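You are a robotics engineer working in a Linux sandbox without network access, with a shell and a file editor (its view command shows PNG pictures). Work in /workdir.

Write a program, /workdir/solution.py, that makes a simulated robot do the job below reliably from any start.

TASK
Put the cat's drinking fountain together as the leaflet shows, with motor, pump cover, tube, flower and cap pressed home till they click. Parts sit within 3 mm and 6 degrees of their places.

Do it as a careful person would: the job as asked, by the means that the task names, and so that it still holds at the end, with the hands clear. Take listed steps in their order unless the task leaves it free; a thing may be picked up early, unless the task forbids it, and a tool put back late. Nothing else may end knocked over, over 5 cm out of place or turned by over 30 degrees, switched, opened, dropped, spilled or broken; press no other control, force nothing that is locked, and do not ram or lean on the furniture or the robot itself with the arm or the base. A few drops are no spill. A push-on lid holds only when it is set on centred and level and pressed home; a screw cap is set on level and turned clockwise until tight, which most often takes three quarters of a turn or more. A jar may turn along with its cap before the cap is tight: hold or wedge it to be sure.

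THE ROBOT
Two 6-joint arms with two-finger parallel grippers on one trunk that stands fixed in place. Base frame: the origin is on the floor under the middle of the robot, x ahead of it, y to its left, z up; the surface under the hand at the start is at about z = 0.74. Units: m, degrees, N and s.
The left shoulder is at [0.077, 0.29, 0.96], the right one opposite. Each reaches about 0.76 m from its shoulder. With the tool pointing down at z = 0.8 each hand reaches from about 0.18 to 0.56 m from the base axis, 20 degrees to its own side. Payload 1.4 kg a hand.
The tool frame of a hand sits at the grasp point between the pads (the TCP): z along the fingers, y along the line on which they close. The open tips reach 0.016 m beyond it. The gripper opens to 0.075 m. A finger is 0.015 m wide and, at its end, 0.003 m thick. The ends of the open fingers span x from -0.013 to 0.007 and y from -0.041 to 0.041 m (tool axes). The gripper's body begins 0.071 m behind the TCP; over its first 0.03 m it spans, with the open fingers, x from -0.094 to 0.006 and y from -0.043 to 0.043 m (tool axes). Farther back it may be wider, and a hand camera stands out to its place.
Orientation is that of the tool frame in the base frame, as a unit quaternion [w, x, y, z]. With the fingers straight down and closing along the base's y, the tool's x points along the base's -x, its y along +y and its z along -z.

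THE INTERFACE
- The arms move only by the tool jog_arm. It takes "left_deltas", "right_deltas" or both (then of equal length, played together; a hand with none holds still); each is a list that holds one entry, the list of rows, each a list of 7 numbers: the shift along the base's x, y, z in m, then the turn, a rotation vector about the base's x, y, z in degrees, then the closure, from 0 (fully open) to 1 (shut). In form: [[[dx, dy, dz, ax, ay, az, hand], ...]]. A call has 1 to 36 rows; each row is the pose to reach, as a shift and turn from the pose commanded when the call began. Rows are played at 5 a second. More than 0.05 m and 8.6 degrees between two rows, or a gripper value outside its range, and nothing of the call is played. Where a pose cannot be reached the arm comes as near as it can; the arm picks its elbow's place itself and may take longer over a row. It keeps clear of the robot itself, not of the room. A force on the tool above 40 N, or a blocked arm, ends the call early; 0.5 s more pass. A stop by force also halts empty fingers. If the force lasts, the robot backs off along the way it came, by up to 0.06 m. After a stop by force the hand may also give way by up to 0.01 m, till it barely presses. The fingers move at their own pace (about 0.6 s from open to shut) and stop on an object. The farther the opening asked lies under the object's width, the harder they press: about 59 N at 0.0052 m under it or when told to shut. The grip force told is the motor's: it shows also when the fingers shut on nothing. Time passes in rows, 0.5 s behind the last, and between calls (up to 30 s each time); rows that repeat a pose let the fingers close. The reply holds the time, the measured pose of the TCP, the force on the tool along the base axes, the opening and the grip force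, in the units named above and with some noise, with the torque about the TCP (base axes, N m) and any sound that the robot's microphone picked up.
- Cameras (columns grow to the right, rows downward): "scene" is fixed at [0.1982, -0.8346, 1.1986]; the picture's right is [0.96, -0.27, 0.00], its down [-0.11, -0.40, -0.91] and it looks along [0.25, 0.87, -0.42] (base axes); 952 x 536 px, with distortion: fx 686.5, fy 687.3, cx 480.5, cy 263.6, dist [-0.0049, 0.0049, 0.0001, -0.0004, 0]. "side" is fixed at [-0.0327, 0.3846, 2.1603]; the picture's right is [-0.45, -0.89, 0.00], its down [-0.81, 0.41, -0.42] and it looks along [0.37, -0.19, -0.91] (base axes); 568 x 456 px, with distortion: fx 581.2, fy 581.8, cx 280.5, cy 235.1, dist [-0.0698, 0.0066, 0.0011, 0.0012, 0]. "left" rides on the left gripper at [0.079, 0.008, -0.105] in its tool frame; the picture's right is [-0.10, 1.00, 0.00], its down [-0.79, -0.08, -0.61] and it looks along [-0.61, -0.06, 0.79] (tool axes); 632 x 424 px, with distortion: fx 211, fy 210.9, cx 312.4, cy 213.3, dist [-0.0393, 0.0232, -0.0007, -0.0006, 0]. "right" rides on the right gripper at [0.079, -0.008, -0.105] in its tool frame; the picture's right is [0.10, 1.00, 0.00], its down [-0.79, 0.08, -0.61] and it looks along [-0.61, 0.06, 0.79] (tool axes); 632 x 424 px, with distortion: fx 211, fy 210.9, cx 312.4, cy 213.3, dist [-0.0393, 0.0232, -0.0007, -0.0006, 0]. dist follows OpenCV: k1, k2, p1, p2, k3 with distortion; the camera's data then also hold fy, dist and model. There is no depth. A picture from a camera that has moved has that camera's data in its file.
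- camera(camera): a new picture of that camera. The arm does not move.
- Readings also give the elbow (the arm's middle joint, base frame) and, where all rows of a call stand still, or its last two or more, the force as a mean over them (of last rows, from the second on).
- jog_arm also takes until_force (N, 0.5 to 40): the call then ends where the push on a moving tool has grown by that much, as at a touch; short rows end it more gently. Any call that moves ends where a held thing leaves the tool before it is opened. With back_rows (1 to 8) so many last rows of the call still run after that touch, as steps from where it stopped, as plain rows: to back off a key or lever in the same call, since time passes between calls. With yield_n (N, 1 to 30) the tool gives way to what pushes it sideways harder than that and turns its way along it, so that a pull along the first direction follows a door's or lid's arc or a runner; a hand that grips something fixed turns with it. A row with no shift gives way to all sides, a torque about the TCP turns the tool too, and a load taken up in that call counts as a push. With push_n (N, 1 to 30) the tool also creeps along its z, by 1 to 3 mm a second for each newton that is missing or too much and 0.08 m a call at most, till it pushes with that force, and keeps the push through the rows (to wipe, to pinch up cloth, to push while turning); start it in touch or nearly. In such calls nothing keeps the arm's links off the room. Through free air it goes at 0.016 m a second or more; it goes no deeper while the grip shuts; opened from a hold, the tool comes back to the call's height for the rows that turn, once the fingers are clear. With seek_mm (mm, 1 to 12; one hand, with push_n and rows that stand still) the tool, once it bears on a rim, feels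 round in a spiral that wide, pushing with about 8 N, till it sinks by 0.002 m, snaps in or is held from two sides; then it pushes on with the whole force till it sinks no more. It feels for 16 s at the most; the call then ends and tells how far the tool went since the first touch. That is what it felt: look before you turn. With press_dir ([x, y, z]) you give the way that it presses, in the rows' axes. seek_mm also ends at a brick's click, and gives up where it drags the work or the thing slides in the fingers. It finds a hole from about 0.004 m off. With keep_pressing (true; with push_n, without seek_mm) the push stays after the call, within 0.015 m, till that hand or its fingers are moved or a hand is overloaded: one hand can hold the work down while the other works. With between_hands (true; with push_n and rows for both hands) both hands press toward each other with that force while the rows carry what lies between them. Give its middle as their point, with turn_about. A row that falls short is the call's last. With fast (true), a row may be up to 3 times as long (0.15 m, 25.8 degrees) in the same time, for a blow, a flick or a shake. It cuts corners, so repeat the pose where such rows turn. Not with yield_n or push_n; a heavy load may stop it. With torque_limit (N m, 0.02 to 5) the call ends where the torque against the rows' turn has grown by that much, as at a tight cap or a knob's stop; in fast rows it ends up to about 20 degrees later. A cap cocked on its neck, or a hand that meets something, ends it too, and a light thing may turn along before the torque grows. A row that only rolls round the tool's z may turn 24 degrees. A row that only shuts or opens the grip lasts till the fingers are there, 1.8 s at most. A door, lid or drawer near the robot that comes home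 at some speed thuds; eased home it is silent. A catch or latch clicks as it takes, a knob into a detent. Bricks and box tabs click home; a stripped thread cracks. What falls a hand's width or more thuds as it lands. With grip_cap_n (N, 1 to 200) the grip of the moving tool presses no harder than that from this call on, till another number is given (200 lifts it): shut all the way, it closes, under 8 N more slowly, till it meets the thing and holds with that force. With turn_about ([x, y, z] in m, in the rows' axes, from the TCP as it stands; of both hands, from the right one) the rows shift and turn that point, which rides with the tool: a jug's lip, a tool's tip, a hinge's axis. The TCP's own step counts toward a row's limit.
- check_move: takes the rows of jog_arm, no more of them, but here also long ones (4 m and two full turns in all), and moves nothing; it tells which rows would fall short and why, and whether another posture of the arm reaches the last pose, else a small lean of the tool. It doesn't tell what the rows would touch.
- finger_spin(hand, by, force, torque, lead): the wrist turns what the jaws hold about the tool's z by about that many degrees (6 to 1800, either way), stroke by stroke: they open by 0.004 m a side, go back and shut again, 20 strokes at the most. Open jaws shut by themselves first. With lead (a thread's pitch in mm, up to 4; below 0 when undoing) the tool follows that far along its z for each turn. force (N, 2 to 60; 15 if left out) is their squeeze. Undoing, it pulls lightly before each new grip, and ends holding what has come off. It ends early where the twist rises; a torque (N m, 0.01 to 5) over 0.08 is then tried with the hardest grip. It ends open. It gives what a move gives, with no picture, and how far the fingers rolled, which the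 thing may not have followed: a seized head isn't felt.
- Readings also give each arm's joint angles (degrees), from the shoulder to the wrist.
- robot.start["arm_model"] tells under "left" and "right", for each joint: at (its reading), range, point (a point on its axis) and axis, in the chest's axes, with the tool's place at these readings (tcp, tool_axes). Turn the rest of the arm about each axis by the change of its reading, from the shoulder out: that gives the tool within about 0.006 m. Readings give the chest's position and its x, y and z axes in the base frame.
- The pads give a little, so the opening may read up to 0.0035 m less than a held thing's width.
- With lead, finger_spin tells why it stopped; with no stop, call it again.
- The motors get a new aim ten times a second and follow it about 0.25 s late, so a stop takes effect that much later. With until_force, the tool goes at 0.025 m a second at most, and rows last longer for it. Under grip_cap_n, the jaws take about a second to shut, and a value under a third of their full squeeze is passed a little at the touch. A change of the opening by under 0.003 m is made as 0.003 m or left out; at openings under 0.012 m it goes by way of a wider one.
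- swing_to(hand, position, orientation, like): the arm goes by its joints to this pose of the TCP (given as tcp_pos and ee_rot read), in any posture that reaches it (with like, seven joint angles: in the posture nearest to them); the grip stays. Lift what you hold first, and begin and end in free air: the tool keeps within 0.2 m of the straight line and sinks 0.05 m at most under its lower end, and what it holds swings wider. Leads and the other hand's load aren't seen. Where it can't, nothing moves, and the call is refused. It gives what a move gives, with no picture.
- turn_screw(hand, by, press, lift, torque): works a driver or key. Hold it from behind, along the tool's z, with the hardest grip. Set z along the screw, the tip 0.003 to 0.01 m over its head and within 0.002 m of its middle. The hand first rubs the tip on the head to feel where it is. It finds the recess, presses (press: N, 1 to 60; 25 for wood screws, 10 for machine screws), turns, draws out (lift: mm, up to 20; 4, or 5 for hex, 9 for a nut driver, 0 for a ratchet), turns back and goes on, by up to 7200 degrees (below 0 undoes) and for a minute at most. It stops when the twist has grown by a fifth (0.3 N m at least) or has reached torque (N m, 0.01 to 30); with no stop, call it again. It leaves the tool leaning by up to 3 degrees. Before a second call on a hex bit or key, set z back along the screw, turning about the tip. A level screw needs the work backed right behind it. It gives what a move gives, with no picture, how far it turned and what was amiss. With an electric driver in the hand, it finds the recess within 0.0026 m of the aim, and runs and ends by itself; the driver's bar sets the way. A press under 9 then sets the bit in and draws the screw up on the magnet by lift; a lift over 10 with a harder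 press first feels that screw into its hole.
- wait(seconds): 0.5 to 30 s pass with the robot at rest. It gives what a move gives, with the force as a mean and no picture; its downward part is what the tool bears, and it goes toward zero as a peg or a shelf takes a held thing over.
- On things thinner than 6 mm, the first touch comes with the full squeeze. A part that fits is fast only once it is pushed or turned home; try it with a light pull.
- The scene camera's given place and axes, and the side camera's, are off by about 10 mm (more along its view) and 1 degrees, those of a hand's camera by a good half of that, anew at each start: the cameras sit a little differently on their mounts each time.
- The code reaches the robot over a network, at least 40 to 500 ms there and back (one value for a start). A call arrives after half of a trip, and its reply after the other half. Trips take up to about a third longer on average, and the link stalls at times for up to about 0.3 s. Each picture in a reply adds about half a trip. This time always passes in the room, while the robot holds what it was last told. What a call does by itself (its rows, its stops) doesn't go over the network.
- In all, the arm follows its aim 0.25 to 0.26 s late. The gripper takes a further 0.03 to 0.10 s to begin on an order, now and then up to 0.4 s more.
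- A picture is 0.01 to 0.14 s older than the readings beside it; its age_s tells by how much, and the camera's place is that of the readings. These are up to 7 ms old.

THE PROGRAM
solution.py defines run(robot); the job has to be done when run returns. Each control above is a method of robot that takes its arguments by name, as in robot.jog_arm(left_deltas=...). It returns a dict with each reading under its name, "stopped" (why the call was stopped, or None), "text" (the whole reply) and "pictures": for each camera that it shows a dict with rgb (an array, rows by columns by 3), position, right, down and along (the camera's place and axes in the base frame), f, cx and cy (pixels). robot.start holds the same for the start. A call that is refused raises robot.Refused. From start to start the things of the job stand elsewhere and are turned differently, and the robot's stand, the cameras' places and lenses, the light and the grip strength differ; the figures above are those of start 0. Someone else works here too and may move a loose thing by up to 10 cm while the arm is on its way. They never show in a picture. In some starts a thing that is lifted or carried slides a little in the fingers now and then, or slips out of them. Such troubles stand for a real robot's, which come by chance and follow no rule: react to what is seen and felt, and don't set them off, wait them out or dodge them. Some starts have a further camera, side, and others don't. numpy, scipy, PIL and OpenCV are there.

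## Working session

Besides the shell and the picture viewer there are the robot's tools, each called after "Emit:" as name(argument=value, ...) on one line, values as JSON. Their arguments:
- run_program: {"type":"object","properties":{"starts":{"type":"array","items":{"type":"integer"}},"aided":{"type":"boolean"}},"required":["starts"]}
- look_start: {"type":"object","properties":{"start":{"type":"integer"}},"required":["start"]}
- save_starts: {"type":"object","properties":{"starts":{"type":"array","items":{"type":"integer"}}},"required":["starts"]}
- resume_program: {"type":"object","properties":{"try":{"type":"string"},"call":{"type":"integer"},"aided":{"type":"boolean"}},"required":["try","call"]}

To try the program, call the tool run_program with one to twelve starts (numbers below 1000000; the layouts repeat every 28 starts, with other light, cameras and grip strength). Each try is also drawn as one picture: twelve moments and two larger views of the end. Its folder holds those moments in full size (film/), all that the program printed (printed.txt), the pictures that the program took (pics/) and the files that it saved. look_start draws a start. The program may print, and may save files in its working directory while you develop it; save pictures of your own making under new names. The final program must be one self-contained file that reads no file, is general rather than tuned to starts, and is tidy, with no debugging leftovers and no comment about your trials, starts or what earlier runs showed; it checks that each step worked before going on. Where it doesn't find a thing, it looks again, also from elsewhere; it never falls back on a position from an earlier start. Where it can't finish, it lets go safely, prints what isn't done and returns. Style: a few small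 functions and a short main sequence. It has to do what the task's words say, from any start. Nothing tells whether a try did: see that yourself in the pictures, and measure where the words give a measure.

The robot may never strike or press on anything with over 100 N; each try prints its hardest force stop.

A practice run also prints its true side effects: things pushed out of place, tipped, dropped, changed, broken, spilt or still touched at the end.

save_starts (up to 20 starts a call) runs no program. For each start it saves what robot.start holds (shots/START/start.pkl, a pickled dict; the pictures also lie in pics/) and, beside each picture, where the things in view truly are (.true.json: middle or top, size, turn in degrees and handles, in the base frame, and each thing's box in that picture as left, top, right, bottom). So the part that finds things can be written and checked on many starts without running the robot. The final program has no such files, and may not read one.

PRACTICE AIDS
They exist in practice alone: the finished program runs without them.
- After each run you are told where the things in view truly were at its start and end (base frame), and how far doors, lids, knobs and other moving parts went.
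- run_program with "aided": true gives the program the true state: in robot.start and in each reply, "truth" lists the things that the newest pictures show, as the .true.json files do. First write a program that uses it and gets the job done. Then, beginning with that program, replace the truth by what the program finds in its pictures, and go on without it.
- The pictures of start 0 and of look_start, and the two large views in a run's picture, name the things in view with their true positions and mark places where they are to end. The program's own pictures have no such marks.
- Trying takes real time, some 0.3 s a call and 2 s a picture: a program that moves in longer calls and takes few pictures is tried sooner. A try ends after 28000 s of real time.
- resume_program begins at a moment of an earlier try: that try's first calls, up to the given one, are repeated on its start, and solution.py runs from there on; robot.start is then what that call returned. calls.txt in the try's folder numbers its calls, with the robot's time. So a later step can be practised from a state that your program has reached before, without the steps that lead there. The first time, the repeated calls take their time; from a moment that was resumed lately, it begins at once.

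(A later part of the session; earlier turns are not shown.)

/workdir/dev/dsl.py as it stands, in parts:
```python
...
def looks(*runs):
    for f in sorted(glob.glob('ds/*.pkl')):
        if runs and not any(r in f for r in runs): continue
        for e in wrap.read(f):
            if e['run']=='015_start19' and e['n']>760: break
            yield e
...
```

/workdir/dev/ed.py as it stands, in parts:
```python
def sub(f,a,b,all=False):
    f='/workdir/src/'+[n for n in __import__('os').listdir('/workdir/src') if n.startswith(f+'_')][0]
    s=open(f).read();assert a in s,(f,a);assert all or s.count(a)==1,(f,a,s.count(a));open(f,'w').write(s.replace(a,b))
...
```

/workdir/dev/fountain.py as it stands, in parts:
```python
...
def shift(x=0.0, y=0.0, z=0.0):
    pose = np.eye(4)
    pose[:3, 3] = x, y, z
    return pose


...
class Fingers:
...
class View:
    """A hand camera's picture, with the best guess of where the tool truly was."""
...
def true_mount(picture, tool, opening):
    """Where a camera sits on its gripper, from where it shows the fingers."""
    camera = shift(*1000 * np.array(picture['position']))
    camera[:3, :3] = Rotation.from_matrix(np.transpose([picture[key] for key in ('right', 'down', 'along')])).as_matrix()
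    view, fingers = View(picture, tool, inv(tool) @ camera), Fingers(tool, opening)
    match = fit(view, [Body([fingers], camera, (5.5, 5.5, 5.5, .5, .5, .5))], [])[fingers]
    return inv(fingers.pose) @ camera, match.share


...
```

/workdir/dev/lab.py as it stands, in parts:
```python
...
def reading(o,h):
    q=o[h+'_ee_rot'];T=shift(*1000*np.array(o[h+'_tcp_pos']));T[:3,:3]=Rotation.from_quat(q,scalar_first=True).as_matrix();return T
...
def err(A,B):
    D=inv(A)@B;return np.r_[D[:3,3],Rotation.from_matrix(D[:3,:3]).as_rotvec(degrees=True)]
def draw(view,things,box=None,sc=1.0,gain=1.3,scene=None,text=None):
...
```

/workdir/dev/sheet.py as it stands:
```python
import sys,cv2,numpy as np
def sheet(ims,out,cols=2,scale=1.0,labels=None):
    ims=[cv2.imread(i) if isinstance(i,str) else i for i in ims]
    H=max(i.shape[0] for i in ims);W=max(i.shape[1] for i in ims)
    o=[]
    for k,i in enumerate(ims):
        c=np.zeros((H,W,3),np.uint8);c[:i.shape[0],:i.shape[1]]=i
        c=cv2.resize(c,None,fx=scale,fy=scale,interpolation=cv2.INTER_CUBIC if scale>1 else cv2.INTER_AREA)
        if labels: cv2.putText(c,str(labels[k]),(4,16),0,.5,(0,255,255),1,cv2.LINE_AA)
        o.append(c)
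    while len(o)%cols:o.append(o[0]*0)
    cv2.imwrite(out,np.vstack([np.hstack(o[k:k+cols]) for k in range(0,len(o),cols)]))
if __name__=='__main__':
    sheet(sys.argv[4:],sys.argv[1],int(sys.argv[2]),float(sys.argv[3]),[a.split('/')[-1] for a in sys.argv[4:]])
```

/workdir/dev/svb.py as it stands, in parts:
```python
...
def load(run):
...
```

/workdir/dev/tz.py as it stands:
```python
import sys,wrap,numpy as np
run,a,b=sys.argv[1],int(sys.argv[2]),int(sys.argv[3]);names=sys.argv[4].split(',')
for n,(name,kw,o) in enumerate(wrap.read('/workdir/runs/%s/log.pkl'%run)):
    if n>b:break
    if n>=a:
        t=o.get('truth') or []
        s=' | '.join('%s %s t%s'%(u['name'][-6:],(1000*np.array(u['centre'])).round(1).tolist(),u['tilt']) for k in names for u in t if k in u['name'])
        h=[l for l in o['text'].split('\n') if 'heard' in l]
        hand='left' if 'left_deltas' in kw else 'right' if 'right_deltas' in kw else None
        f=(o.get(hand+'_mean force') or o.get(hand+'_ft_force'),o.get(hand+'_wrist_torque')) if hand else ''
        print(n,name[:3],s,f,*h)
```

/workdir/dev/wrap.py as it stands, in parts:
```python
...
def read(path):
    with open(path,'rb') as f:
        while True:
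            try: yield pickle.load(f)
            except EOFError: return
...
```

```bash
cd /workdir/dev; for s in 55 44 29; do echo == $s; grep -v " jog \| look \| watch " ../runs/024_start$s/trace.txt | grep "seated\|TROUBLE\|PRESS\|LOSE" | cut -c1-150 | head -60; done
```

```text
== 55
#30 TROUBLE Moved something has been moved
#59 PRESS  left 1
#71  seated motor off [-0.  -0.  -0.3] ([0.748, 0.778], 0, -92.0) 89.0 check 123/0.82 0.3 [-0.3  0.5  0.2  0.5  0.7  0. ] due 0
#113  seated rotor off [-0.  -0.  -0.2] ([0.76, 0.789], 0, 59.0) 89.0 check 90/0.92 0.4 [ 0.5  0.2 -0.  -0.6 -1.3  0.1] due 0
#142 PRESS  left 1
#151  seated pump cover off [-0.2 -0.  -0.2] ([0.772, 0.806], 0, -132.0) 89.0 check 118/0.90 0.4 [-0.2  0.3  0.1  0.2 -0.5  0. ] due 0
#190  seated sleeve off [ 0.  -0.  -0.1] ([0.755, 0.787], 0, -32.0) 89.0 check 156/0.87 0.7 [ 1.  -0.4 -0.6  0.1 -0.7  0. ] due 0
#265  seated tube off [-0.5 -0.2  1.8] ([0.796, 0.872], 0, 74.0) 89.0 check 168/0.95 0.3 [-0.1 -0.   1.4 -0.1 -0.9 -0. ] due 1
#265 PRESS_ON  tube[499.4 198.1 832. ]
#276 PRESS  left
#331 PRESS_ON  cartridge[498.5 247.7 768.2]
#347 PRESS  left 1 22
#362  seated cartridge off [-2.4 -1.   0.6] ([0.747, 0.792], 4, 112.0) 89.0 check 37/0.68 2.7 [ 0.1 -1.5  2.4 -0.1  0.9  0. ] due 0
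#376 TROUBLE Trouble the fingers did not close on the float
#387 TROUBLE Trouble the fingers did not close on the float
#396 TROUBLE Trouble the fingers did not close on the float
#407 TROUBLE Trouble the fingers did not close on the float
#418 TROUBLE Trouble the fingers did not close on the float
#431 TROUBLE Trouble the fingers did not close on the float
#435 TROUBLE Moved something has been moved
#444 LOSE flower [ 403.3 -188.3  753. ] true off [ 0.7  4.3 -0. ]
#444 TROUBLE Moved something has been moved
#461 TROUBLE Trouble the fingers did not close on the float
#479 TROUBLE Trouble the fingers did not close on the float
#491 TROUBLE Trouble the fingers did not close on the float
#509 TROUBLE Trouble the fingers did not close on the float
#512 TROUBLE Moved something has been moved
#524 TROUBLE Trouble the fingers did not close on the float
== 44
#38 TROUBLE Blocked the right hand met something
#143 PRESS  left 1
#156  seated motor off [ 0.  -0.  -0.3] ([0.748, 0.778], 0, -67.0) -128.0 check 114/0.82 0.3 [-0.6  0.5  0.6 -0.1 -0.1 -0. ] due 0
#186  seated rotor off [-0.   0.  -0.2] ([0.76, 0.789], 0, 97.0) -128.0 check 91/0.88 0.3 [ 0.4 -0.5 -0.  -0.6 -0.9  0. ] due 0
#215 PRESS  left 1
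#226  seated pump cover off [-0.   0.  -0.2] ([0.772, 0.806], 0, -166.0) -128.0 check 143/0.80 0.2 [-0.4  0.4  0.4 -0.2 -0.2 -0. ] due 0
#271  seated sleeve off [ 0.   1.  -0.1] ([0.755, 0.787], 0, 103.0) -128.0 check 140/0.83 0.5 [-0.3  0.5  0.1 -0.1 -0.7  0. ] due 0
#341  seated tube off [-0.3 -0.   1.8] ([0.795, 0.872], 0, -51.0) -128.0 check 165/0.85 0.6 [ 0.2 -0.   1.2 -0.3 -0.8  0. ] due 1
#341 PRESS_ON  tube[490.9  39.8 832.4]
#349 PRESS  left
#394 PRESS_ON  cartridge[461.2   0.6 768.8]
#402 PRESS  right 1 22
#417  seated cartridge off [ 0.7  0.5 -0.2] ([0.748, 0.79], 0, -148.0) -128.0 check 21/1.00 0.6 [0.1 0.4 0.6 0.4 0.2 0. ] due 0
#488  seated float off [ 1.2  0.6 -0.2] ([0.748, 0.766], 0, -90.0) -128.0 check 27/1.00 0.4 [ 0.4 -0.3  0.2 -0.4 -0.4 -0. ] due 0
#544  seated filter holder off [-0.1  1.   0.5] ([0.799, 0.826], 0, 52.0) -128.0 check 1170/0.89 0.0 [ 0.  -0.   0.  -0.1  0.  -0. ] due 0
#580  seated filter off [-1.7  0.5  0.4] ([0.802, 0.819], 0, 90.0) -128.0 check 117/0.90 0.8 [-1.1 -0.2  0.2  0.3  0.2 -0. ] due 0
#617  seated filter off [0.5 0.4 0.4] ([0.802, 0.819], 0, 47.0) -128.0 check 111/0.69 0.8 [ 0.6  0.3  0.1 -3.3 -0.7 -0. ] due 0
#651  seated filter off [-0.4 -0.4  0.5] ([0.802, 0.819], 0, 2.0) -128.0 check 115/0.80 0.6 [ 0.5 -0.1 -0.   0.4  0.6 -0. ] due 0
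#688  seated filter off [-0.4  0.4  0.5] ([0.802, 0.819], 0, -168.0) -128.0 check 81/0.53 0.3 [-0.2 -0.1 -0.1  0.6  0.9  0. ] due 0
#872 TROUBLE Trouble the dish does not go into its seat
#886 LOSE dish [ 540.  -444.   757.5] true off [-2.  15.   4.5]
#896 LOSE cap [ 527.1 -255.5  747.8] true off [0.9 1.5 0.2]
#896 TROUBLE Moved something has been moved
#1040 TROUBLE Trouble the dish does not go into its seat
#1053 LOSE dish [ 596.  -164.   757.5] true off [-3.   8.   5.5]
#1188 TROUBLE Trouble the dish does not go into its seat
#1201 LOSE dish [ 568.  -444.   757.5] true off [ 1.  14.   4.5]
#1211 LOSE dish [ 564.4 -441.7  757.5] true off [ 4.6 12.7 -0.5]
#1211 TROUBLE Trouble the dish is not where it was
#1219 LOSE dish [ 564.1 -441.1  757.5] true off [ 4.9 12.1 -0.5]
#1219 TROUBLE Trouble the dish is not where it was
#1227 LOSE dish [ 563.9 -441.4  757.5] true off [ 5.1 12.4 -0.5]
#1227 TROUBLE Trouble the dish is not where it was
#1230 LOSE cap [ 525.9 -257.4  747.7] true off [2.1 3.4 0.3]
#1359 TROUBLE Trouble the dish does not go into its seat
#1373 LOSE dish [ 540.  -444.   757.5] true off [-3.  18.   3.5]
#1494 TROUBLE Trouble the dish does not go into its seat
#1508 LOSE dish [ 540.  -444.   757.5] true off [ 1.  15.   9.5]
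#1518 LOSE dish [ 535.8 -438.6  757.5] true off [ 5.2  9.6 -0.5]
#1518 TROUBLE Trouble the dish is not where it was
#1526 LOSE dish [ 536.1 -438.3  757.5] true off [ 4.9  9.3 -0.5]
#1526 TROUBLE Trouble the dish is not where it was
#1534 LOSE dish [ 536.2 -438.6  757.5] true off [ 4.8  9.6 -0.5]
#1534 TROUBLE Trouble the dish is not where it was
#1665 TROUBLE Trouble the dish does not go into its seat
#1679 LOSE dish [ 512.  -444.   757.5] true off [-2.  17.   6.5]
== 29
#212 PRESS  left 1
#223  seated motor off [-0.   0.  -0.3] ([0.748, 0.778], 0, -166.0) -89.0 check 112/0.75 0.3 [-0.3 -0.1 -0.4  0.1  0.7 -0. ] due 0
#268  seated rotor off [ 1.   1.  -0.2] ([0.76, 0.789], 0, -13.0) -89.0 check 90/0.92 0.4 [ 0.8 -0.2 -0.5 -0.2 -0.4  0.2] due 0
#302 PRESS  right 1
#314  seated pump cover off [-0.  -0.1 -0.2] ([0.772, 0.806], 0, -14.0) -89.0 check 136/0.78 0.7 [ 0.1 -0.4  0.3  1.9 -0.1 -0. ] due 0
#360  seated sleeve off [ 0.   0.  -0.1] ([0.755, 0.787], 0, -113.0) -89.0 check 143/0.73 0.3 [ 0.6 -0.7 -0.4 -0.1 -0.5  0. ] due 0
#448  seated tube off [ 0.6 -0.3  1.8] ([0.796, 0.872], 0, -70.0) -89.0 check 167/0.88 0.5 [-0.5 -0.1  1.9  0.1 -0.5  0. ] due 1
#448 PRESS_ON  tube[481.7 -23.4 832.2]
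#462 PRESS  right
#530  seated tube off [-0.5 -0.6 -0.2] ([0.794, 0.87], 0, -70.0) -89.0 check 38/0.95 3.5 [ 0.9  1.8  3.1 -0.2 -0.4 -0. ] due 0
#582  seated tube off [-0.5 -0.4 -0.2] ([0.794, 0.87], 0, -70.0) -89.0 check 44/0.97 3.3 [ 0.1  1.7  3.2 -0.4  0.3  0. ] due 0
#659 PRESS_ON  cartridge[482.  -70.2 769. ]
#671 PRESS  right 1 22
#683  seated cartridge off [-2.  -1.   1.4] ([0.747, 0.794], 8, 103.0) -89.0 check 42/0.81 2.6 [ 0.5  0.8  3.  -0.6  0.   0. ] due 0
#725  seated float off [ 0.2  0.  -0.2] ([0.748, 0.766], 0, -163.0) -89.0 check 18/0.77 0.6 [ 0.2 -0.4 -0.4  0.  -0.6 -0. ] due 0
#794  seated filter holder off [-0.2 -1.2  0.5] ([0.799, 0.826], 0, -89.0) -89.0 check 931/0.90 0.0 [-0. -0.  0.  0.  0.  0.] due 0
#850  seated filter off [ 1.1 -0.2  0.3] ([0.802, 0.819], 0, -76.0) -89.0 check 123/0.80 0.2 [ 0.2 -0.1  0.   0.3 -0.2  0. ] due 0
#916  seated filter off [ 0.5 -0.4  0.3] ([0.802, 0.819], 0, 121.0) -89.0 check 114/0.80 0.3 [-0.2 -0.4  0.5  1.  -0.1 -0. ] due 0
#955  seated filter off [ 0.4 -1.7  0.8] ([0.802, 0.819], 0, -7.0) -89.0 check 117/0.82 0.4 [ 0.1 -0.3  0.1  0.5  0.2  0. ] due 0
#1001  seated filter off [ 0.1 -1.8  0.5] ([0.802, 0.819], 0, -109.0) -89.0 check 115/0.53 0.7 [ 0.  -0.8 -0.1 -1.7  3.2  0. ] due 0
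#1057  seated dish off [-0.3 -0.   0.6] ([0.813, 0.848], 0, -89.0) -89.0 check 474/0.67 0.1 [ 0.2 -0.  -0.1  0.  -0.2 -0. ] due 0
#1121  seated flower off [-0.7  1.1  0.8] ([0.859, 0.886], 0, -164.0) -89.0 check 63/0.87 0.4 [-0.   0.6  0.1  1.2 -0.8 -0. ] due 1
#1121 PRESS_ON  flower[482.8 -19.6 870.7]
#1131 PRESS  right
#1196  seated cap off [-0.4 -3.3  4. ] ([0.875, 0.902], 30, -82.0) -89.0 check 36/0.50 4.2 [ 2.9 -2.9  0.6  0.8  0.   0. ] due 1
#1196 PRESS_ON  cap[481.5 -21.8 883.4]
#1204 PRESS  right
#1246 PRESS_ON  cap[481.4 -21.2 883.4]
#1254 PRESS  right
#1281 PRESS_ON  cap[481.  -22.3 883.4]
#1293 PRESS  right
#1319 PRESS_ON  cap[483.5 -21.2 883.4]
#1329 PRESS  right
#1355 PRESS_ON  cap[483.1 -20.3 883.4]
#1363 PRESS  right
#1388 PRESS_ON  cap[484.2 -20.8 883.4]
#1397 PRESS  right
#1423 PRESS_ON  cap[483.9 -20.6 883.4]
#1433 PRESS  right
#1459 PRESS_ON  cap[483.5 -19.6 883.4]
#1467 PRESS  right
#1493 PRESS_ON  cap[483.6 -19.7 883.4]
#1501 PRESS  right
#1528 PRESS_ON  cap[484.  -20.7 883.4]
#1537 PRESS  right
#1562 PRESS_ON  cap[483.7 -19.7 883.4]
#1570 PRESS  right
#1596 PRESS_ON  cap[483.6 -19.8 883.4]
#1604 PRESS  right
#1630 PRESS_ON  cap[483.9 -20.1 883.4]
#1638 PRESS  right
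```

```bash
cd /workdir/dev; ./q 024_start55 360 390 200; python tz.py 024_start55 366 377 float
```

```text
#360 l press_on [499.4 249.1 811.] L[-0.6 -0.4 2.4] F -0.9 w 10.4 
#361 l set_fingers [499. 249.1 812.] L[-0.2 -0.4 1.4] F -0.8 w 18.4 
#362 l press_on [498.9 249.4 827.1] L[-0.1 -0.7 0.5] F -1.0 w 18.4 
#362 seated cartridge off [-2.4 -1. 0.6] ([0.747, 0.792], 4, 112.0) 89.0 check 37/0.68 2.7 [0.1 -1.5 2.4 -0.1 0.9 0.] due 0
#362 NEXT_MOVE float[442.4 -269.1 749.] None
#362 plan right lean 10 r 382 joints [5. 39. 101. 30. 92. 3.] to [372. 4. 740.] False
#362 PICK right float[442.4 -269.1 749.] [-1.9 0. 24.8]
#363 l travel [304.5 413.5 970.8] L[0.1 -0. -0.4] F 0.5 w 18.4 
#364 r travel [441.8 -271.8 810.6] L[-1.4 2.7 1.2] F 0.7 w 75.0 
#365 r set_fingers [441.7 -271.6 810.1] L[0.1 -0.2 0.5] F -0.1 w 42.0 
#366 @r [4.6 -1.4 -1.3 -0.1 0.1 -0.1] 
#367 r steer [439.1 -267.2 790.1] L[0.3 -0.8 0.2] F 0.6 w 42.0 
#368 @r [0.9 0.1 -0.7 0.1 0.1 -0.1] 
#369 r steer [439.8 -268.2 766.2] L[-0.5 -0.4 -1.2] F 0.9 w 42.0 
#370 @r [0.3 1. -0.3 0. 0.2 0.1] 
#371 r steer [436.7 -267.5 764.] L[1.3 -0.7 -0.3] F -0.1 w 42.0 
#372 r steer [439.8 -267.9 765.2] L[0. -0.6 -0.7] F 0.1 w 42.0 
#373 r steer [439.3 -268.3 764.5] L[-0.7 -0.1 -0.4] F 0.3 w 42.0 
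#374 @r [0.2 0.5 -0.2 0.1 0.2 0.1] 
#375 r set_fingers [438.7 -267.6 764.1] L[0.1 -0.3 -0.1] F -0.0 w 0.0 
#376 r set_fingers [438.3 -268.1 763.9] L[0.4 0.2 0.1] F -0.3 w 41.8 
#376 TROUBLE Trouble the fingers did not close on the float
#376 NEXT_MOVE float[440.4 -267.9 749.] None
#376 plan right lean 10 r 380 joints [6. 37. 104. 30. 87. -26.] to [372. 4. 740.] False
#376 PICK right float[440.4 -267.9 749.] [-1.7 -1. 24.8]
#377 r travel [439. -267.6 812.5] L[0.1 -1.2 -0.6] F -0.2 w 41.8 
#378 r set_fingers [439. -267.6 812.5] L[0. 0. 0.] F -0.3 w 41.8 
#379 @r [-3.2 2. -0.4 -0. 0.4 0.] basi 411/73
#380 r steer [439.6 -272.9 791.1] L[0.1 0.4 -1.4] F 0.6 w 41.8 
#381 @r [0.1 1.7 0.5 -0.1 0.2 0.2] basi 375/64
#382 r steer [439.9 -271.7 763.7] L[-0.6 -0.8 -0.2] F 0.7 w 41.8 
#383 r steer [438.2 -273.6 763.3] L[0.5 -0.1 1.3] F -0.8 w 41.8 
#384 r steer [439.8 -272.4 764.8] L[-0.1 -0.5 1.3] F -1.3 w 41.8 
#385 @r [0.4 -1. -0.4 -0.1 0.3 -0.] basi 321/66 dish 38/68
#386 r set_fingers [440.2 -273.6 764.8] L[-0.1 -0.3 0.9] F -0.3 w 0.0 
#387 r set_fingers [440.4 -273.2 765.1] L[-0.3 -0.7 0.6] F 0.2 w 41.7 
#387 TROUBLE Trouble the fingers did not close on the float
#387 NEXT_MOVE float[440.8 -271.8 749.] None
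#387 plan right lean 5 r 381 joints [2. 41. 97. 38. 94. 30.] to [372. 4. 740.] False
#387 PICK right float[440.8 -271.8 749.] [-0.8 0.5 24.5]
#388 r travel [439. -273.3 811.9] L[0.7 1.3 0.2] F -0.1 w 41.7 
#389 r set_fingers [438.9 -273.4 811.9] L[0.1 0.1 0.] F -0.0 w 41.7 
#390 @r [0.7 -4.4 0.5 -0.1 -0.3 -0.] 
366 cam  float [447.0, -265.0, 749.0] t0 
367 jog  float [447.0, -265.0, 749.0] t0 ([-1.53, -0.38, 0.58], [0.02, 0.01, -0.02])
368 cam  float [447.0, -265.0, 749.0] t0 
369 jog  float [447.0, -265.0, 749.0] t0 ([-0.42, -0.14, 0.88], [-0.05, -0.01, 0.0])
370 cam  float [447.0, -265.0, 749.0] t0 
371 jog  float [447.0, -265.0, 749.0] t0 ([1.25, 0.22, -0.07], [0.01, 0.01, 0.02])
372 jog  float [447.0, -265.0, 749.0] t0 ([-1.24, 0.08, 0.06], [0.02, 0.01, -0.02])
373 jog  float [447.0, -265.0, 749.0] t0 ([0.21, 0.18, 0.3], [-0.01, -0.02, 0.01])
374 cam  float [447.0, -265.0, 749.0] t0 
375 jog  float [447.0, -269.0, 749.0] t0 ([0.35, 0.21, -0.03], [-0.03, 0.03, 0.02])
376 jog  float [447.0, -269.0, 749.0] t0 ([0.57, 0.17, -0.26], [0.01, -0.01, 0.02])
377 jog  float [447.0, -269.0, 749.0] t0 ([1.42, -0.42, -0.25], [0.0, 0.02, -0.01])
```

```bash
cd /workdir/dev; grep "map" ../runs/024_start55/trace.txt | cut -c1-600; cat dsl.py; cat lab.py
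```

```text
#26  map 16 [] basin[1. 0.] tridge[4. 1.]  cover[2. 2.] cap[3. 0.] flower[5. 2.] float[6. 3.] motor[1. 0.] dish[4. 2.] sleeve[-1. -0.] filter[2. 1.] holder[-2. -0.] filter[ 0. -1.] filter[4. 3.] tube[-2. -2.] rotor[-2. -2.] filter[6. 2.] [array([-0.1,  0.6, -0.7,  3.8, -0.5,  0.5, 11.9,  0.1, -1.5]), array([-0.2,  0.6,  1.9, -2.8, -1.4,  1.8, -1.2, -2.1,  2.9])]
from lab import *
import wrap
KINDS={k.name:k for k in NAMES.values()}
def looks(*runs):
    for f in sorted(glob.glob('ds/*.pkl')):
        if runs and not any(r in f for r in runs): continue
        for e in wrap.read(f):
            if e['run']=='015_start19' and e['n']>760: break
            yield e
def things_of(st): return [Thing(KINDS[n],p.copy()) for n,p in st['f']],[Thing(KINDS[n],p.copy()) for n,p in st['l']]
def true_of(e,t):
    c=[u for u in e['truth'] if NAMES.get(u['name']) is t.kind]
    u=min(c,key=lambda u:norm(1000*np.array(u['centre'])-t.middle)) if c else None
    return u if u and norm(1000*np.array(u['centre'])-t.middle)<15 else None
def anchored(e):
    """view and things placed by the truth"""
    f,l=things_of(e['post']);v=View(e['pic'],e['post']['tool'].copy(),e['mount'],e['width']);held=None if e['held'] is None else l[e['held']]
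    if held:held.pose=v.tool@e['post']['grip']
    out=[];offs=[]
    for t in f+l:
        u=true_of(e,t)
        if not u or (u['tilt']>3 and t is not held):continue
        if t.lying: continue
        c=1000*np.array(u['centre']);d=c-t.middle
        if u['tilt']==0 and t is not held and t in l: d[2]=TABLE-t.pose[2,3]
        if t in f and t.kind is not BASIN: d[2]=TABLE+t.kind.home-t.pose[2,3]
        if t.kind is BASIN:d[2]=TABLE-t.pose[2,3]
        offs.append((norm(t.middle-v.eye),d));t.pose=shifted(t.pose,d)
        if t.kind.square:
            dy=(u['yaw']-angle_of(t.pose[1,0],t.pose[0,0])+45)%90-45;t.pose=t.pose@turn('z',dy)
        out.append(t)
    if offs:v.tool=shifted(v.tool,min(offs,key=lambda o:o[0])[1])
    return v,out,held,f+l
def ids(t,eye):
    n=[len(rim_points(r,eye)[0]) for r in t.kind.rims]+[len(flank_points(s,eye)[0]) for s in t.kind.solids]
    return np.repeat(np.arange(len(n)),n)
# offline helpers
import sys,glob,pickle,types,os
os.environ.setdefault('OMP_NUM_THREADS','1');os.environ.setdefault('OPENBLAS_NUM_THREADS','1')
import numpy as np,cv2
np.set_printoptions(precision=1,suppress=True,linewidth=200)
def build():
    src=''.join(open(f).read() for f in sorted(glob.glob('/workdir/src/[a-z]_*.py')))
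    open('/workdir/dev/fountain.py','w').write(src);return src
build()
import fountain as F
from fountain import *
from sheet import sheet
NAMES={'fountain basin':BASIN,'pump motor':MOTOR,'pump rotor':ROTOR,'pump cover':COVER,'pump sleeve':SLEEVE,'riser tube':TUBE,'mineral cartridge':CARTRIDGE,'level float':FLOAT,'filter holder':HOLDER,'carbon filter':FILTER,'drinking dish':DISH,'flower spout':FLOWER,'bubbler cap':CAP}
def reading(o,h):
    q=o[h+'_ee_rot'];T=shift(*1000*np.array(o[h+'_tcp_pos']));T[:3,:3]=Rotation.from_quat(q,scalar_first=True).as_matrix();return T
def true_things(truth):
    out=[]
    for t in truth:
        k=NAMES.get(t['name'])
        if k is None: continue
        c=1000*np.array(t['centre'])
        if t['tilt']>45: P=shift(*c)@turn('z',t['yaw'])@turn('y',t['tilt'])@shift(0,0,-k.height/2)
        else: P=shift(c[0],c[1],1000*t['foot_top_z'][0])@turn('z',t['yaw'])
        out.append(Thing(k,P))
    return out
def shots(name):
    """(hand, picture, reading, opening, truth, tag, reply)"""
    L=pickle.load(open('/workdir/dev/'+name+'.pkl','rb'));out=[]
    for e in L:
        o=e['o']
        if 'left_tcp_pos' in o:last=o
        for c,d in o['pictures'].items():
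            if c in('left','right'): out.append(types.SimpleNamespace(hand=c,pic=d,tool=reading(last,c),w=1000*last[c+'_width'],truth=o.get('truth'),tag=e['tag'],o=last,call=e['name']))
    return out
def err(A,B):
    D=inv(A)@B;return np.r_[D[:3,3],Rotation.from_matrix(D[:3,:3]).as_rotvec(degrees=True)]
def draw(view,things,box=None,sc=1.0,gain=1.3,scene=None,text=None):
    x0,y0,x1,y1=box or (0,0,view.rgb.shape[1],view.rgb.shape[0])
    im=cv2.warpAffine(view.rgb[...,::-1].astype(np.uint8),np.array([[sc,0,-sc*x0],[0,sc,-sc*y0]],float),(int((x1-x0)*sc),int((y1-y0)*sc)),flags=cv2.INTER_CUBIC)
    im=(255*(im/255.)**(1/gain)).astype(np.uint8)
    for t in things:
        e=visible_edges(view,t,things if scene is None else scene)
        if len(e.side)==0: continue
        uv=view.project(apply(t.pose,e.points));off,sure=view.find_edges(uv,e.normals,e.side,1.5)
        for u,g in zip(uv,(sure>.5)&(abs(off)<.8)): cv2.circle(im,tuple(np.round((u-[x0,y0])*sc*16).astype(int)),12 if sc<2 else 18,(0,255,0) if g else (0,0,255),-1,cv2.LINE_AA,4)
    if text: cv2.putText(im,text,(4,16),0,.5,(0,255,255),1,cv2.LINE_AA)
    return im
```

```bash
cd /workdir/dev; cat > mo.py <<'E'
from dsl import *
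for run in sys.argv[1:]:
    last={}
    for e in looks(run):
        h=e['hand'] if 'hand' in e else None
        m=e['mount'];k=tuple(np.round(m[:3,3],1))
        if last.get(h)!=k:
            last[h]=k
            pic=e['pic'];cam=shift(*1000*np.array(pic['position']));cam[:3,:3]=np.transpose([pic[x] for x in('right','down','along')])
            nom=inv(e['reading'])@cam
            print(run,e['n'],h,m[:3,3],'vs nominal',err(nom,m),'f',pic['f'],pic['rgb'].shape)
E
python - <<'E'
from dsl import *
e=next(looks('024_start55'));print(e.keys())
E
python mo.py 024_start55 024_start44 024_start42 024_start37 024_start29 024_start49
```

```text
dict_keys(['run', 'n', 'hand', 'pic', 'mount', 'width', 'reading', 'pre', 'post', 'held', 'truth', 'where', 'other'])
024_start55 30 left [  72.6    9.6 -101.3] vs nominal [ 1.8  2.6  6.3  0.2  0.2 -0. ] f 211.0 (424, 632, 3)
024_start55 366 right [  73.2   -0.6 -101.6] vs nominal [ 6.7  3.4  7.2 -0.1  0.1 -0.1] f 211.0 (424, 632, 3)
024_start44 29 right [  80.7  -14.5 -103.7] vs nominal [-7.1 -2.6  0.1  0.1 -0.2 -0.4] f 211.0 (424, 632, 3)
024_start44 43 left [  83.7    7.8 -105.8] vs nominal [-0.9 -3.4 -3.5 -0.3  0.  -0.1] f 211.0 (424, 632, 3)
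024_start42 30 left [  79.4    9.5 -112.3] vs nominal [ 1.3  3.9 -6.   0.   0.5  0.5] f 211.0 (424, 632, 3)
024_start42 55 right [  81.2  -10.  -105.8] vs nominal [-2.2 -1.5 -1.2 -0.1  0.2  0.4] f 211.0 (424, 632, 3)
024_start37 29 right [  79.1  -10.6 -106.8] vs nominal [-3.   0.7 -1.8  0.  -0.2 -0. ] f 211.0 (424, 632, 3)
024_start37 54 left [ 81.3   6.2 -98.5] vs nominal [-1.6 -6.   3.8 -0.2 -0.3 -0. ] f 211.0 (424, 632, 3)
024_start29 29 right [  76.2   -8.3 -108.9] vs nominal [-1.   4.  -1.8 -0.1  0.1  0. ] f 211.0 (424, 632, 3)
024_start29 52 left [ 62.5   4.3 -94.7] vs nominal [-1.4  8.  18.8 -0.4 -0.1 -0.2] f 211.0 (424, 632, 3)
024_start49 30 left [ 78.5   8.6 -99.6] vs nominal [ 0.4 -2.8  4.4  0.  -0.   0. ] f 211.0 (424, 632, 3)
024_start49 39 right [ 75.3  -7.9 -97.1] vs nominal [-0.7 -1.6  9.2  0.1  0.2  0.3] f 211.0 (424, 632, 3)
```

```bash
cd /workdir/dev; cat > mo2.py <<'E'
from lab import *
import wrap
ims=[]
for run,hand in [a.split(':') for a in sys.argv[1:]]:
    last=None;k=0
    for n,(name,kw,o) in enumerate(wrap.read('/workdir/runs/%s/log.pkl'%run)):
        if n>28:break
        if hand+'_tcp_pos' in o:last=o
        if name=='camera' and kw['camera']==hand:
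            pic=o['pictures'][hand];T=reading(last,hand);w=1000*last[hand+'_width']
            m,sh=true_mount(pic,T,w)
            cam=shift(*1000*np.array(pic['position']));cam[:3,:3]=np.transpose([pic[x] for x in('right','down','along')])
            print(run,hand,n,w,'%.2f'%sh,err(inv(T)@cam,m))
            if k==0:
                v=View(pic,T,m);ims.append(draw(v,[Fingers(T,w)],(150,170,480,424),2.8,scene=[],text=run))
            k+=1
sheet(ims,'../v/a.png',2)
E
python mo2.py 024_start55:right 024_start29:left 024_start49:right 024_start44:right
```

```text
024_start55 right 16 75.0 0.44 [ 3.9  4.7 -5.6 -0.2  0.1 -0.1]
024_start55 right 18 75.0 0.49 [ 5.6  3.8  2.8 -0.1  0.1 -0.1]
024_start55 right 20 75.0 0.47 [ 3.9  4.5 -4.3 -0.2  0.1 -0.2]
024_start55 right 22 75.0 0.57 [ 6.3  3.1  7.1 -0.1  0.2 -0.1]
024_start55 right 24 75.0 0.47 [ 5.3  3.8  2.2 -0.1  0.1 -0.1]
024_start55 right 26 75.0 0.46 [ 4.9  4.  -0.8 -0.1  0.2 -0.1]
024_start29 left 3 74.89999999999999 0.51 [ 3.4 11.9  0.  -0.3  0.   0.1]
024_start29 left 5 74.89999999999999 0.99 [-1.4  8.2 18.8 -0.4 -0.1 -0.2]
024_start29 left 7 74.89999999999999 0.40 [-6.7 11.2  1.1 -0.4 -0.2 -0.4]
024_start29 left 9 74.89999999999999 0.44 [-7.  11.8 -0.  -0.4 -0.2 -0.3]
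024_start29 left 11 74.89999999999999 0.52 [-4.1 10.5  7.9 -0.4 -0.1 -0.3]
024_start29 left 13 74.89999999999999 0.50 [ 2.1 10.8  4.  -0.3  0.   0.2]
024_start49 right 16 74.89999999999999 0.97 [-0.1 -1.4  9.   0.1  0.3  0.2]
024_start49 right 18 74.89999999999999 0.99 [-0.5 -1.9  9.3 -0.1  0.3  0.3]
024_start49 right 20 74.89999999999999 0.93 [-0.8 -2.   9.1 -0.   0.2  0.3]
024_start49 right 22 74.89999999999999 1.00 [-0.9 -2.1  9.  -0.   0.3  0.3]
024_start49 right 24 74.89999999999999 0.99 [-0.8 -2.   9.   0.   0.3  0.3]
024_start49 right 26 74.89999999999999 0.96 [-0.2 -1.7  8.9 -0.1  0.2  0.3]
024_start44 right 16 75.0 0.98 [-6.4 -2.2  0.3  0.1 -0.3 -0.4]
024_start44 right 18 75.0 1.00 [-6.4 -2.2  0.7  0.1 -0.3 -0.5]
024_start44 right 20 75.0 0.99 [-7.  -2.2  0.2  0.2 -0.3 -0.4]
024_start44 right 22 75.0 0.99 [-6.8 -2.8  0.1  0.  -0.3 -0.5]
024_start44 right 24 75.0 0.99 [-6.1 -2.2  0.4  0.1 -0.3 -0.5]
024_start44 right 26 75.0 0.96 [-6.  -2.5  0.4  0.1 -0.4 -0.5]
```

View /workdir/v/a.png

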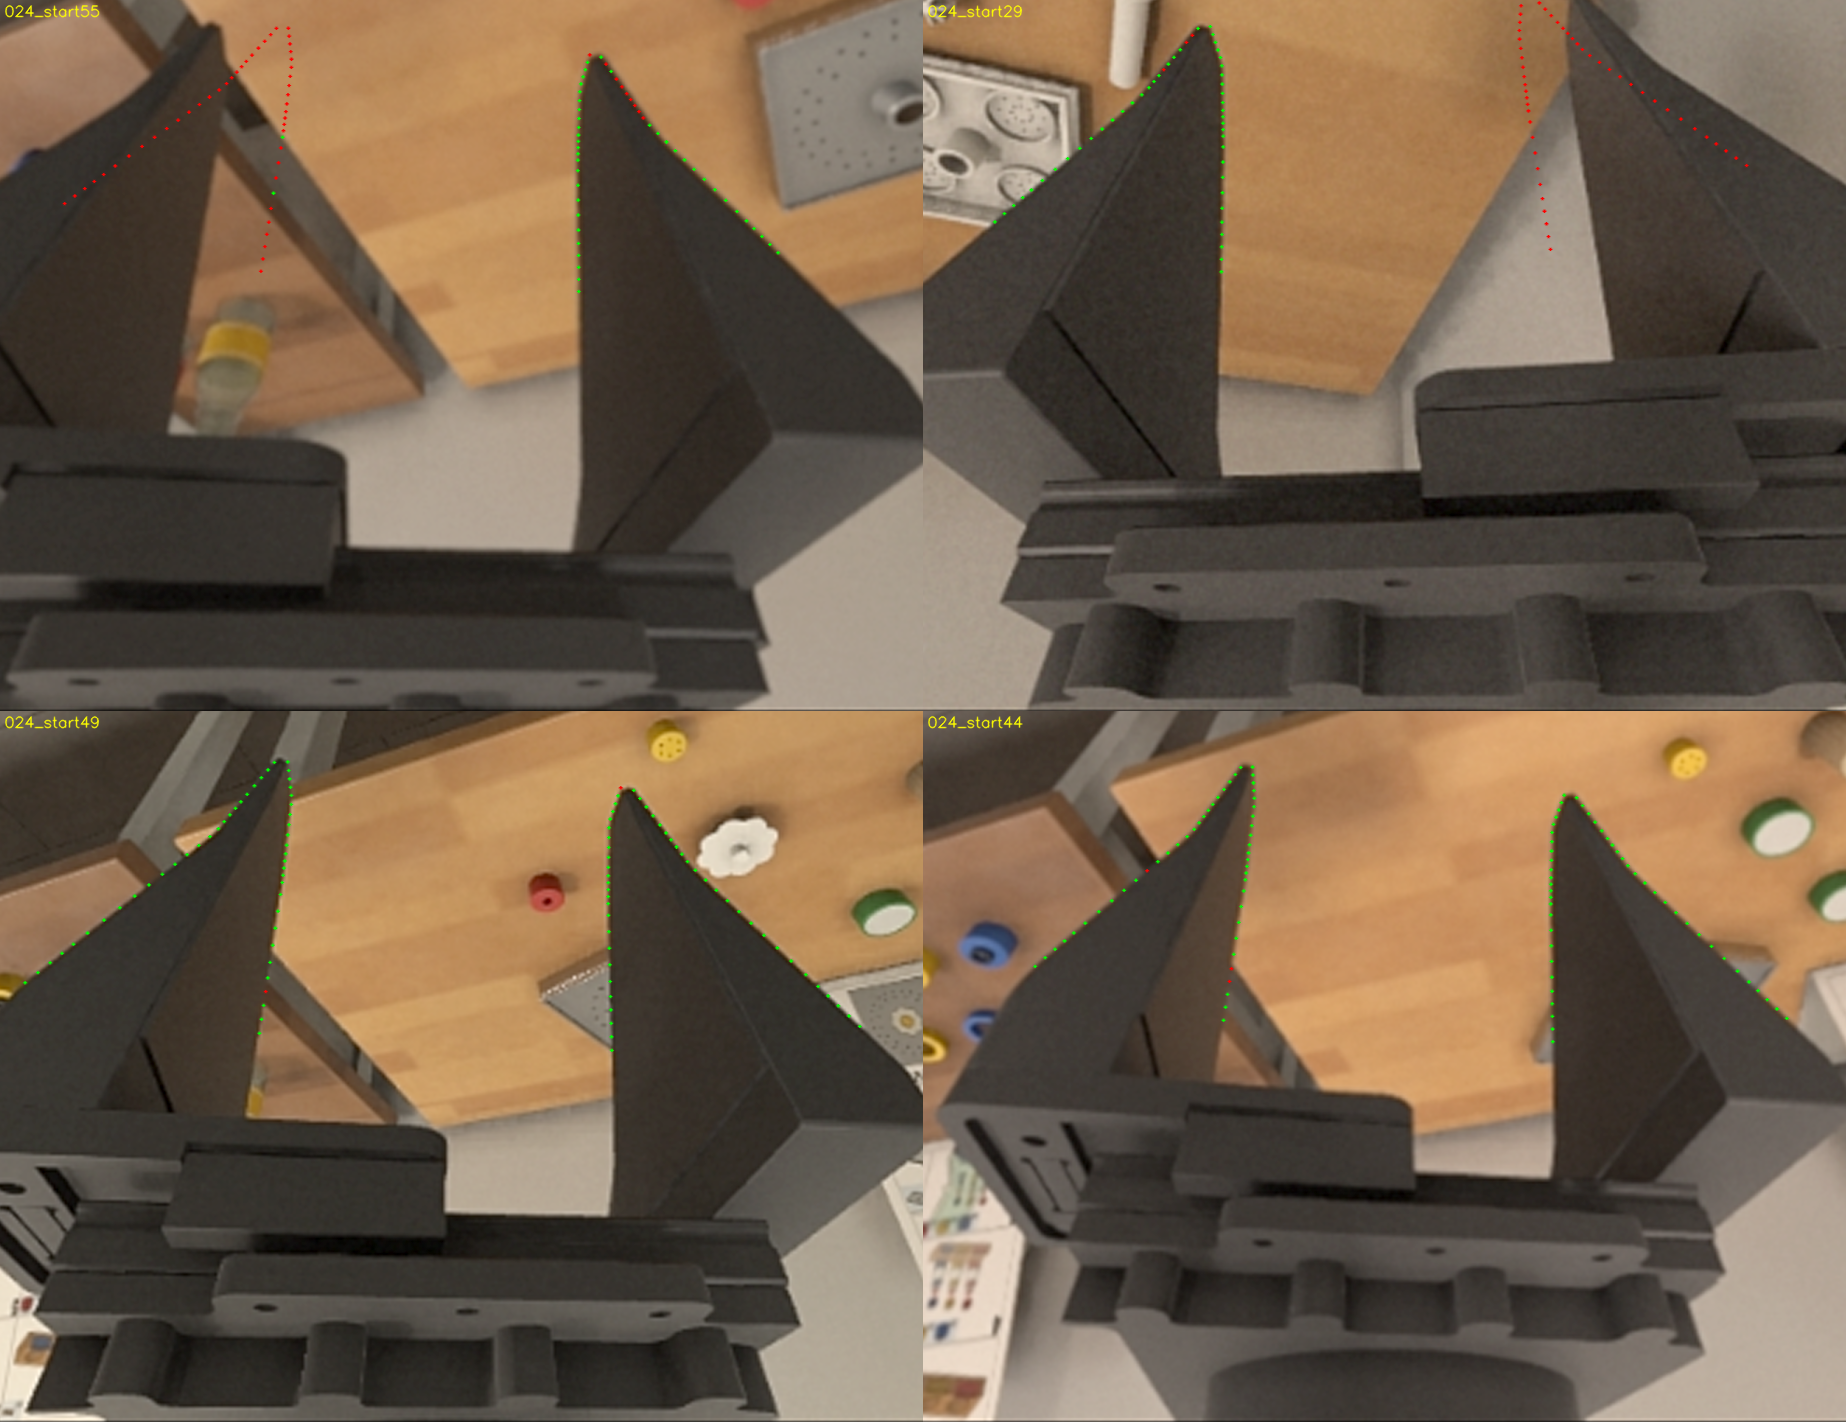

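```bash
cd /workdir/dev; cat ed.py; python - <<'E'
from ed import *
sub('c','(5.5, 5.5, 5.5, .5, .5, .5)','(7, 7, 14, .5, .5, .5)')
E
python mo2.py 024_start55:right 024_start29:left; ls ../shots | wc -l; df -h /workdir | tail -1
```

```text
def sub(f,a,b,all=False):
    f='/workdir/src/'+[n for n in __import__('os').listdir('/workdir/src') if n.startswith(f+'_')][0]
    s=open(f).read();assert a in s,(f,a);assert all or s.count(a)==1,(f,a,s.count(a));open(f,'w').write(s.replace(a,b))
def put(f,start,end,new):
    """replaces from the line starting with start up to (not including) end"""
    f='/workdir/src/'+[n for n in __import__('os').listdir('/workdir/src') if n.startswith(f+'_')][0]
    s=open(f).read();i=s.index(start);j=s.index(end,i+1) if end else len(s);open(f,'w').write(s[:i]+new+s[j:])
024_start55 right 16 75.0 0.91 [ 9.3  1.8 21.3  0.1  0.4  0.3]
024_start55 right 18 75.0 0.98 [ 9.3  1.6 21.9  0.1  0.4  0.2]
024_start55 right 20 75.0 0.98 [ 8.7  1.6 21.4 -0.   0.4  0.2]
024_start55 right 22 75.0 1.00 [ 8.9  1.3 21.4  0.1  0.4  0.3]
024_start55 right 24 75.0 1.00 [ 9.   1.4 21.9  0.   0.4  0.3]
024_start55 right 26 75.0 1.00 [ 9.2  1.4 21.5 -0.   0.4  0.3]
024_start29 left 3 74.89999999999999 1.00 [-1.3  8.3 19.1 -0.4 -0.1 -0.3]
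024_start29 left 5 74.89999999999999 0.99 [-1.4  8.1 18.8 -0.4 -0.1 -0.2]
024_start29 left 7 74.89999999999999 0.98 [-1.3  7.8 18.6 -0.3 -0.2 -0.3]
024_start29 left 9 74.89999999999999 0.97 [-1.4  8.  18.5 -0.5 -0.1 -0.2]
024_start29 left 11 74.89999999999999 0.99 [-1.   8.2 18.5 -0.5 -0.1 -0.2]
024_start29 left 13 74.89999999999999 1.00 [-1.6  8.  18.7 -0.4 -0.1 -0.2]
28
/dev/vda        252G   16G   66G  20% /
```

Emit:
save_starts(starts=[2000,2001,2002,2003,2004,2005,2006,2007,2008,2009,2010,2011,2012,2013,2014,2015,2016,2017,2018,2019])

```text
shots/2000: start.pkl, pics/000_scene.true.json, pics/000_right.true.json, pics/000_left.true.json, pics/000_side.true.json
shots/2001: start.pkl, pics/000_scene.true.json, pics/000_right.true.json, pics/000_left.true.json, pics/000_side.true.json
shots/2002: start.pkl, pics/000_scene.true.json, pics/000_right.true.json, pics/000_left.true.json, pics/000_side.true.json
shots/2003: start.pkl, pics/000_scene.true.json, pics/000_right.true.json, pics/000_left.true.json, pics/000_side.true.json
shots/2004: start.pkl, pics/000_scene.true.json, pics/000_right.true.json, pics/000_left.true.json, pics/000_side.true.json
shots/2005: start.pkl, pics/000_scene.true.json, pics/000_right.true.json, pics/000_left.true.json, pics/000_side.true.json
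shots/2006: start.pkl, pics/000_scene.true.json, pics/000_right.true.json, pics/000_left.true.json, pics/000_side.true.json
shots/2007: start.pkl, pics/000_scene.true.json, pics/000_right.true.json, pics/000_left.true.json, pics/000_side.true.json
shots/2008: start.pkl, pics/000_scene.true.json, pics/000_right.true.json, pics/000_left.true.json, pics/000_side.true.json
shots/2009: start.pkl, pics/000_scene.true.json, pics/000_right.true.json, pics/000_left.true.json, pics/000_side.true.json
shots/2010: start.pkl, pics/000_scene.true.json, pics/000_right.true.json, pics/000_left.true.json, pics/000_side.true.json
shots/2011: start.pkl, pics/000_scene.true.json, pics/000_right.true.json, pics/000_left.true.json, pics/000_side.true.json
shots/2012: start.pkl, pics/000_scene.true.json, pics/000_right.true.json, pics/000_left.true.json, pics/000_side.true.json
shots/2013: start.pkl, pics/000_scene.true.json, pics/000_right.true.json, pics/000_left.true.json, pics/000_side.true.json
shots/2014: start.pkl, pics/000_scene.true.json, pics/000_right.true.json, pics/000_left.true.json, pics/000_side.true.json
shots/2015: start.pkl, pics/000_scene.true.json, pics/000_right.true.json, pics/000_left.true.json, pics/000_side.true.json
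shots/2016: start.pkl, pics/000_scene.true.json, pics/000_right.true.json, pics/000_left.true.json, pics/000_side.true.json
shots/2017: start.pkl, pics/000_scene.true.json, pics/000_right.true.json, pics/000_left.true.json, pics/000_side.true.json
shots/2018: start.pkl, pics/000_scene.true.json, pics/000_right.true.json, pics/000_left.true.json, pics/000_side.true.json
shots/2019: start.pkl, pics/000_scene.true.json, pics/000_right.true.json, pics/000_left.true.json, pics/000_side.true.json
```

```bash
cd /workdir/dev; cat > mo3.py <<'E'
from lab import *
import time
R=[]
for f in sorted(glob.glob('../shots/*/start.pkl')):
    o=pickle.load(open(f,'rb'))
    for hand in('left','right'):
        pic=o['pictures'][hand];T=reading(o,hand);t=time.time();m,sh=true_mount(pic,T,1000*o[hand+'_width'])
        cam=shift(*1000*np.array(pic['position']));cam[:3,:3]=np.transpose([pic[x] for x in('right','down','along')])
        e=err(inv(T)@cam,m);R.append(np.r_[e,sh])
        if sh<.92 or abs(e[:3]).max()>13:print(f,hand,'%.2f'%sh,e,pic['f'],'%.2f s'%(time.time()-t))
R=np.array(R);np.set_printoptions(precision=2);print(len(R),R.mean(0),R.std(0),abs(R).max(0))
E
python mo3.py
```

```text
../shots/0/start.pkl left 0.90 [ 1.2 -3.6  6.1 -0.2 -0.3 -0.5] 211.0 0.28 s
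../shots/10/start.pkl left 0.91 [ 0.6 -0.8 13.1  0.1  0.2  0.3] 211.0 0.15 s
../shots/16/start.pkl right 1.00 [-1.5  4.1 17.  -0.2 -0.1 -0.2] 211.0 0.15 s
../shots/2000/start.pkl right 1.00 [  0.7  -2.7 -15.3  -0.1   0.    0.2] 211.0 0.15 s
../shots/2001/start.pkl right 1.00 [-2.9  1.4 15.4 -0.6 -0.1  0.2] 211.0 0.15 s
../shots/2003/start.pkl left 0.99 [ 2.9 -3.6 18.7  0.2  0.2  0.9] 211.0 0.15 s
../shots/2005/start.pkl left 0.99 [  3.9  -3.5 -13.8  -0.3   0.4   0.2] 211.0 0.20 s
../shots/2006/start.pkl left 0.98 [ 1.6 -4.8 14.2  0.2  0.2  0.3] 211.0 0.15 s
../shots/2014/start.pkl right 0.85 [-5.4  0.4  0.   0.4 -0.2  0.1] 211.0 0.14 s
../shots/21/start.pkl right 0.91 [-1.1  5.7  2.6 -0.2  0.1 -0.1] 211.0 0.14 s
96 [-0.3   0.14  1.66 -0.02  0.04  0.01  0.98] [3.17 3.32 6.92 0.24 0.17 0.3  0.03] [ 8.85  7.66 18.71  0.59  0.46  0.86  1.  ]
```

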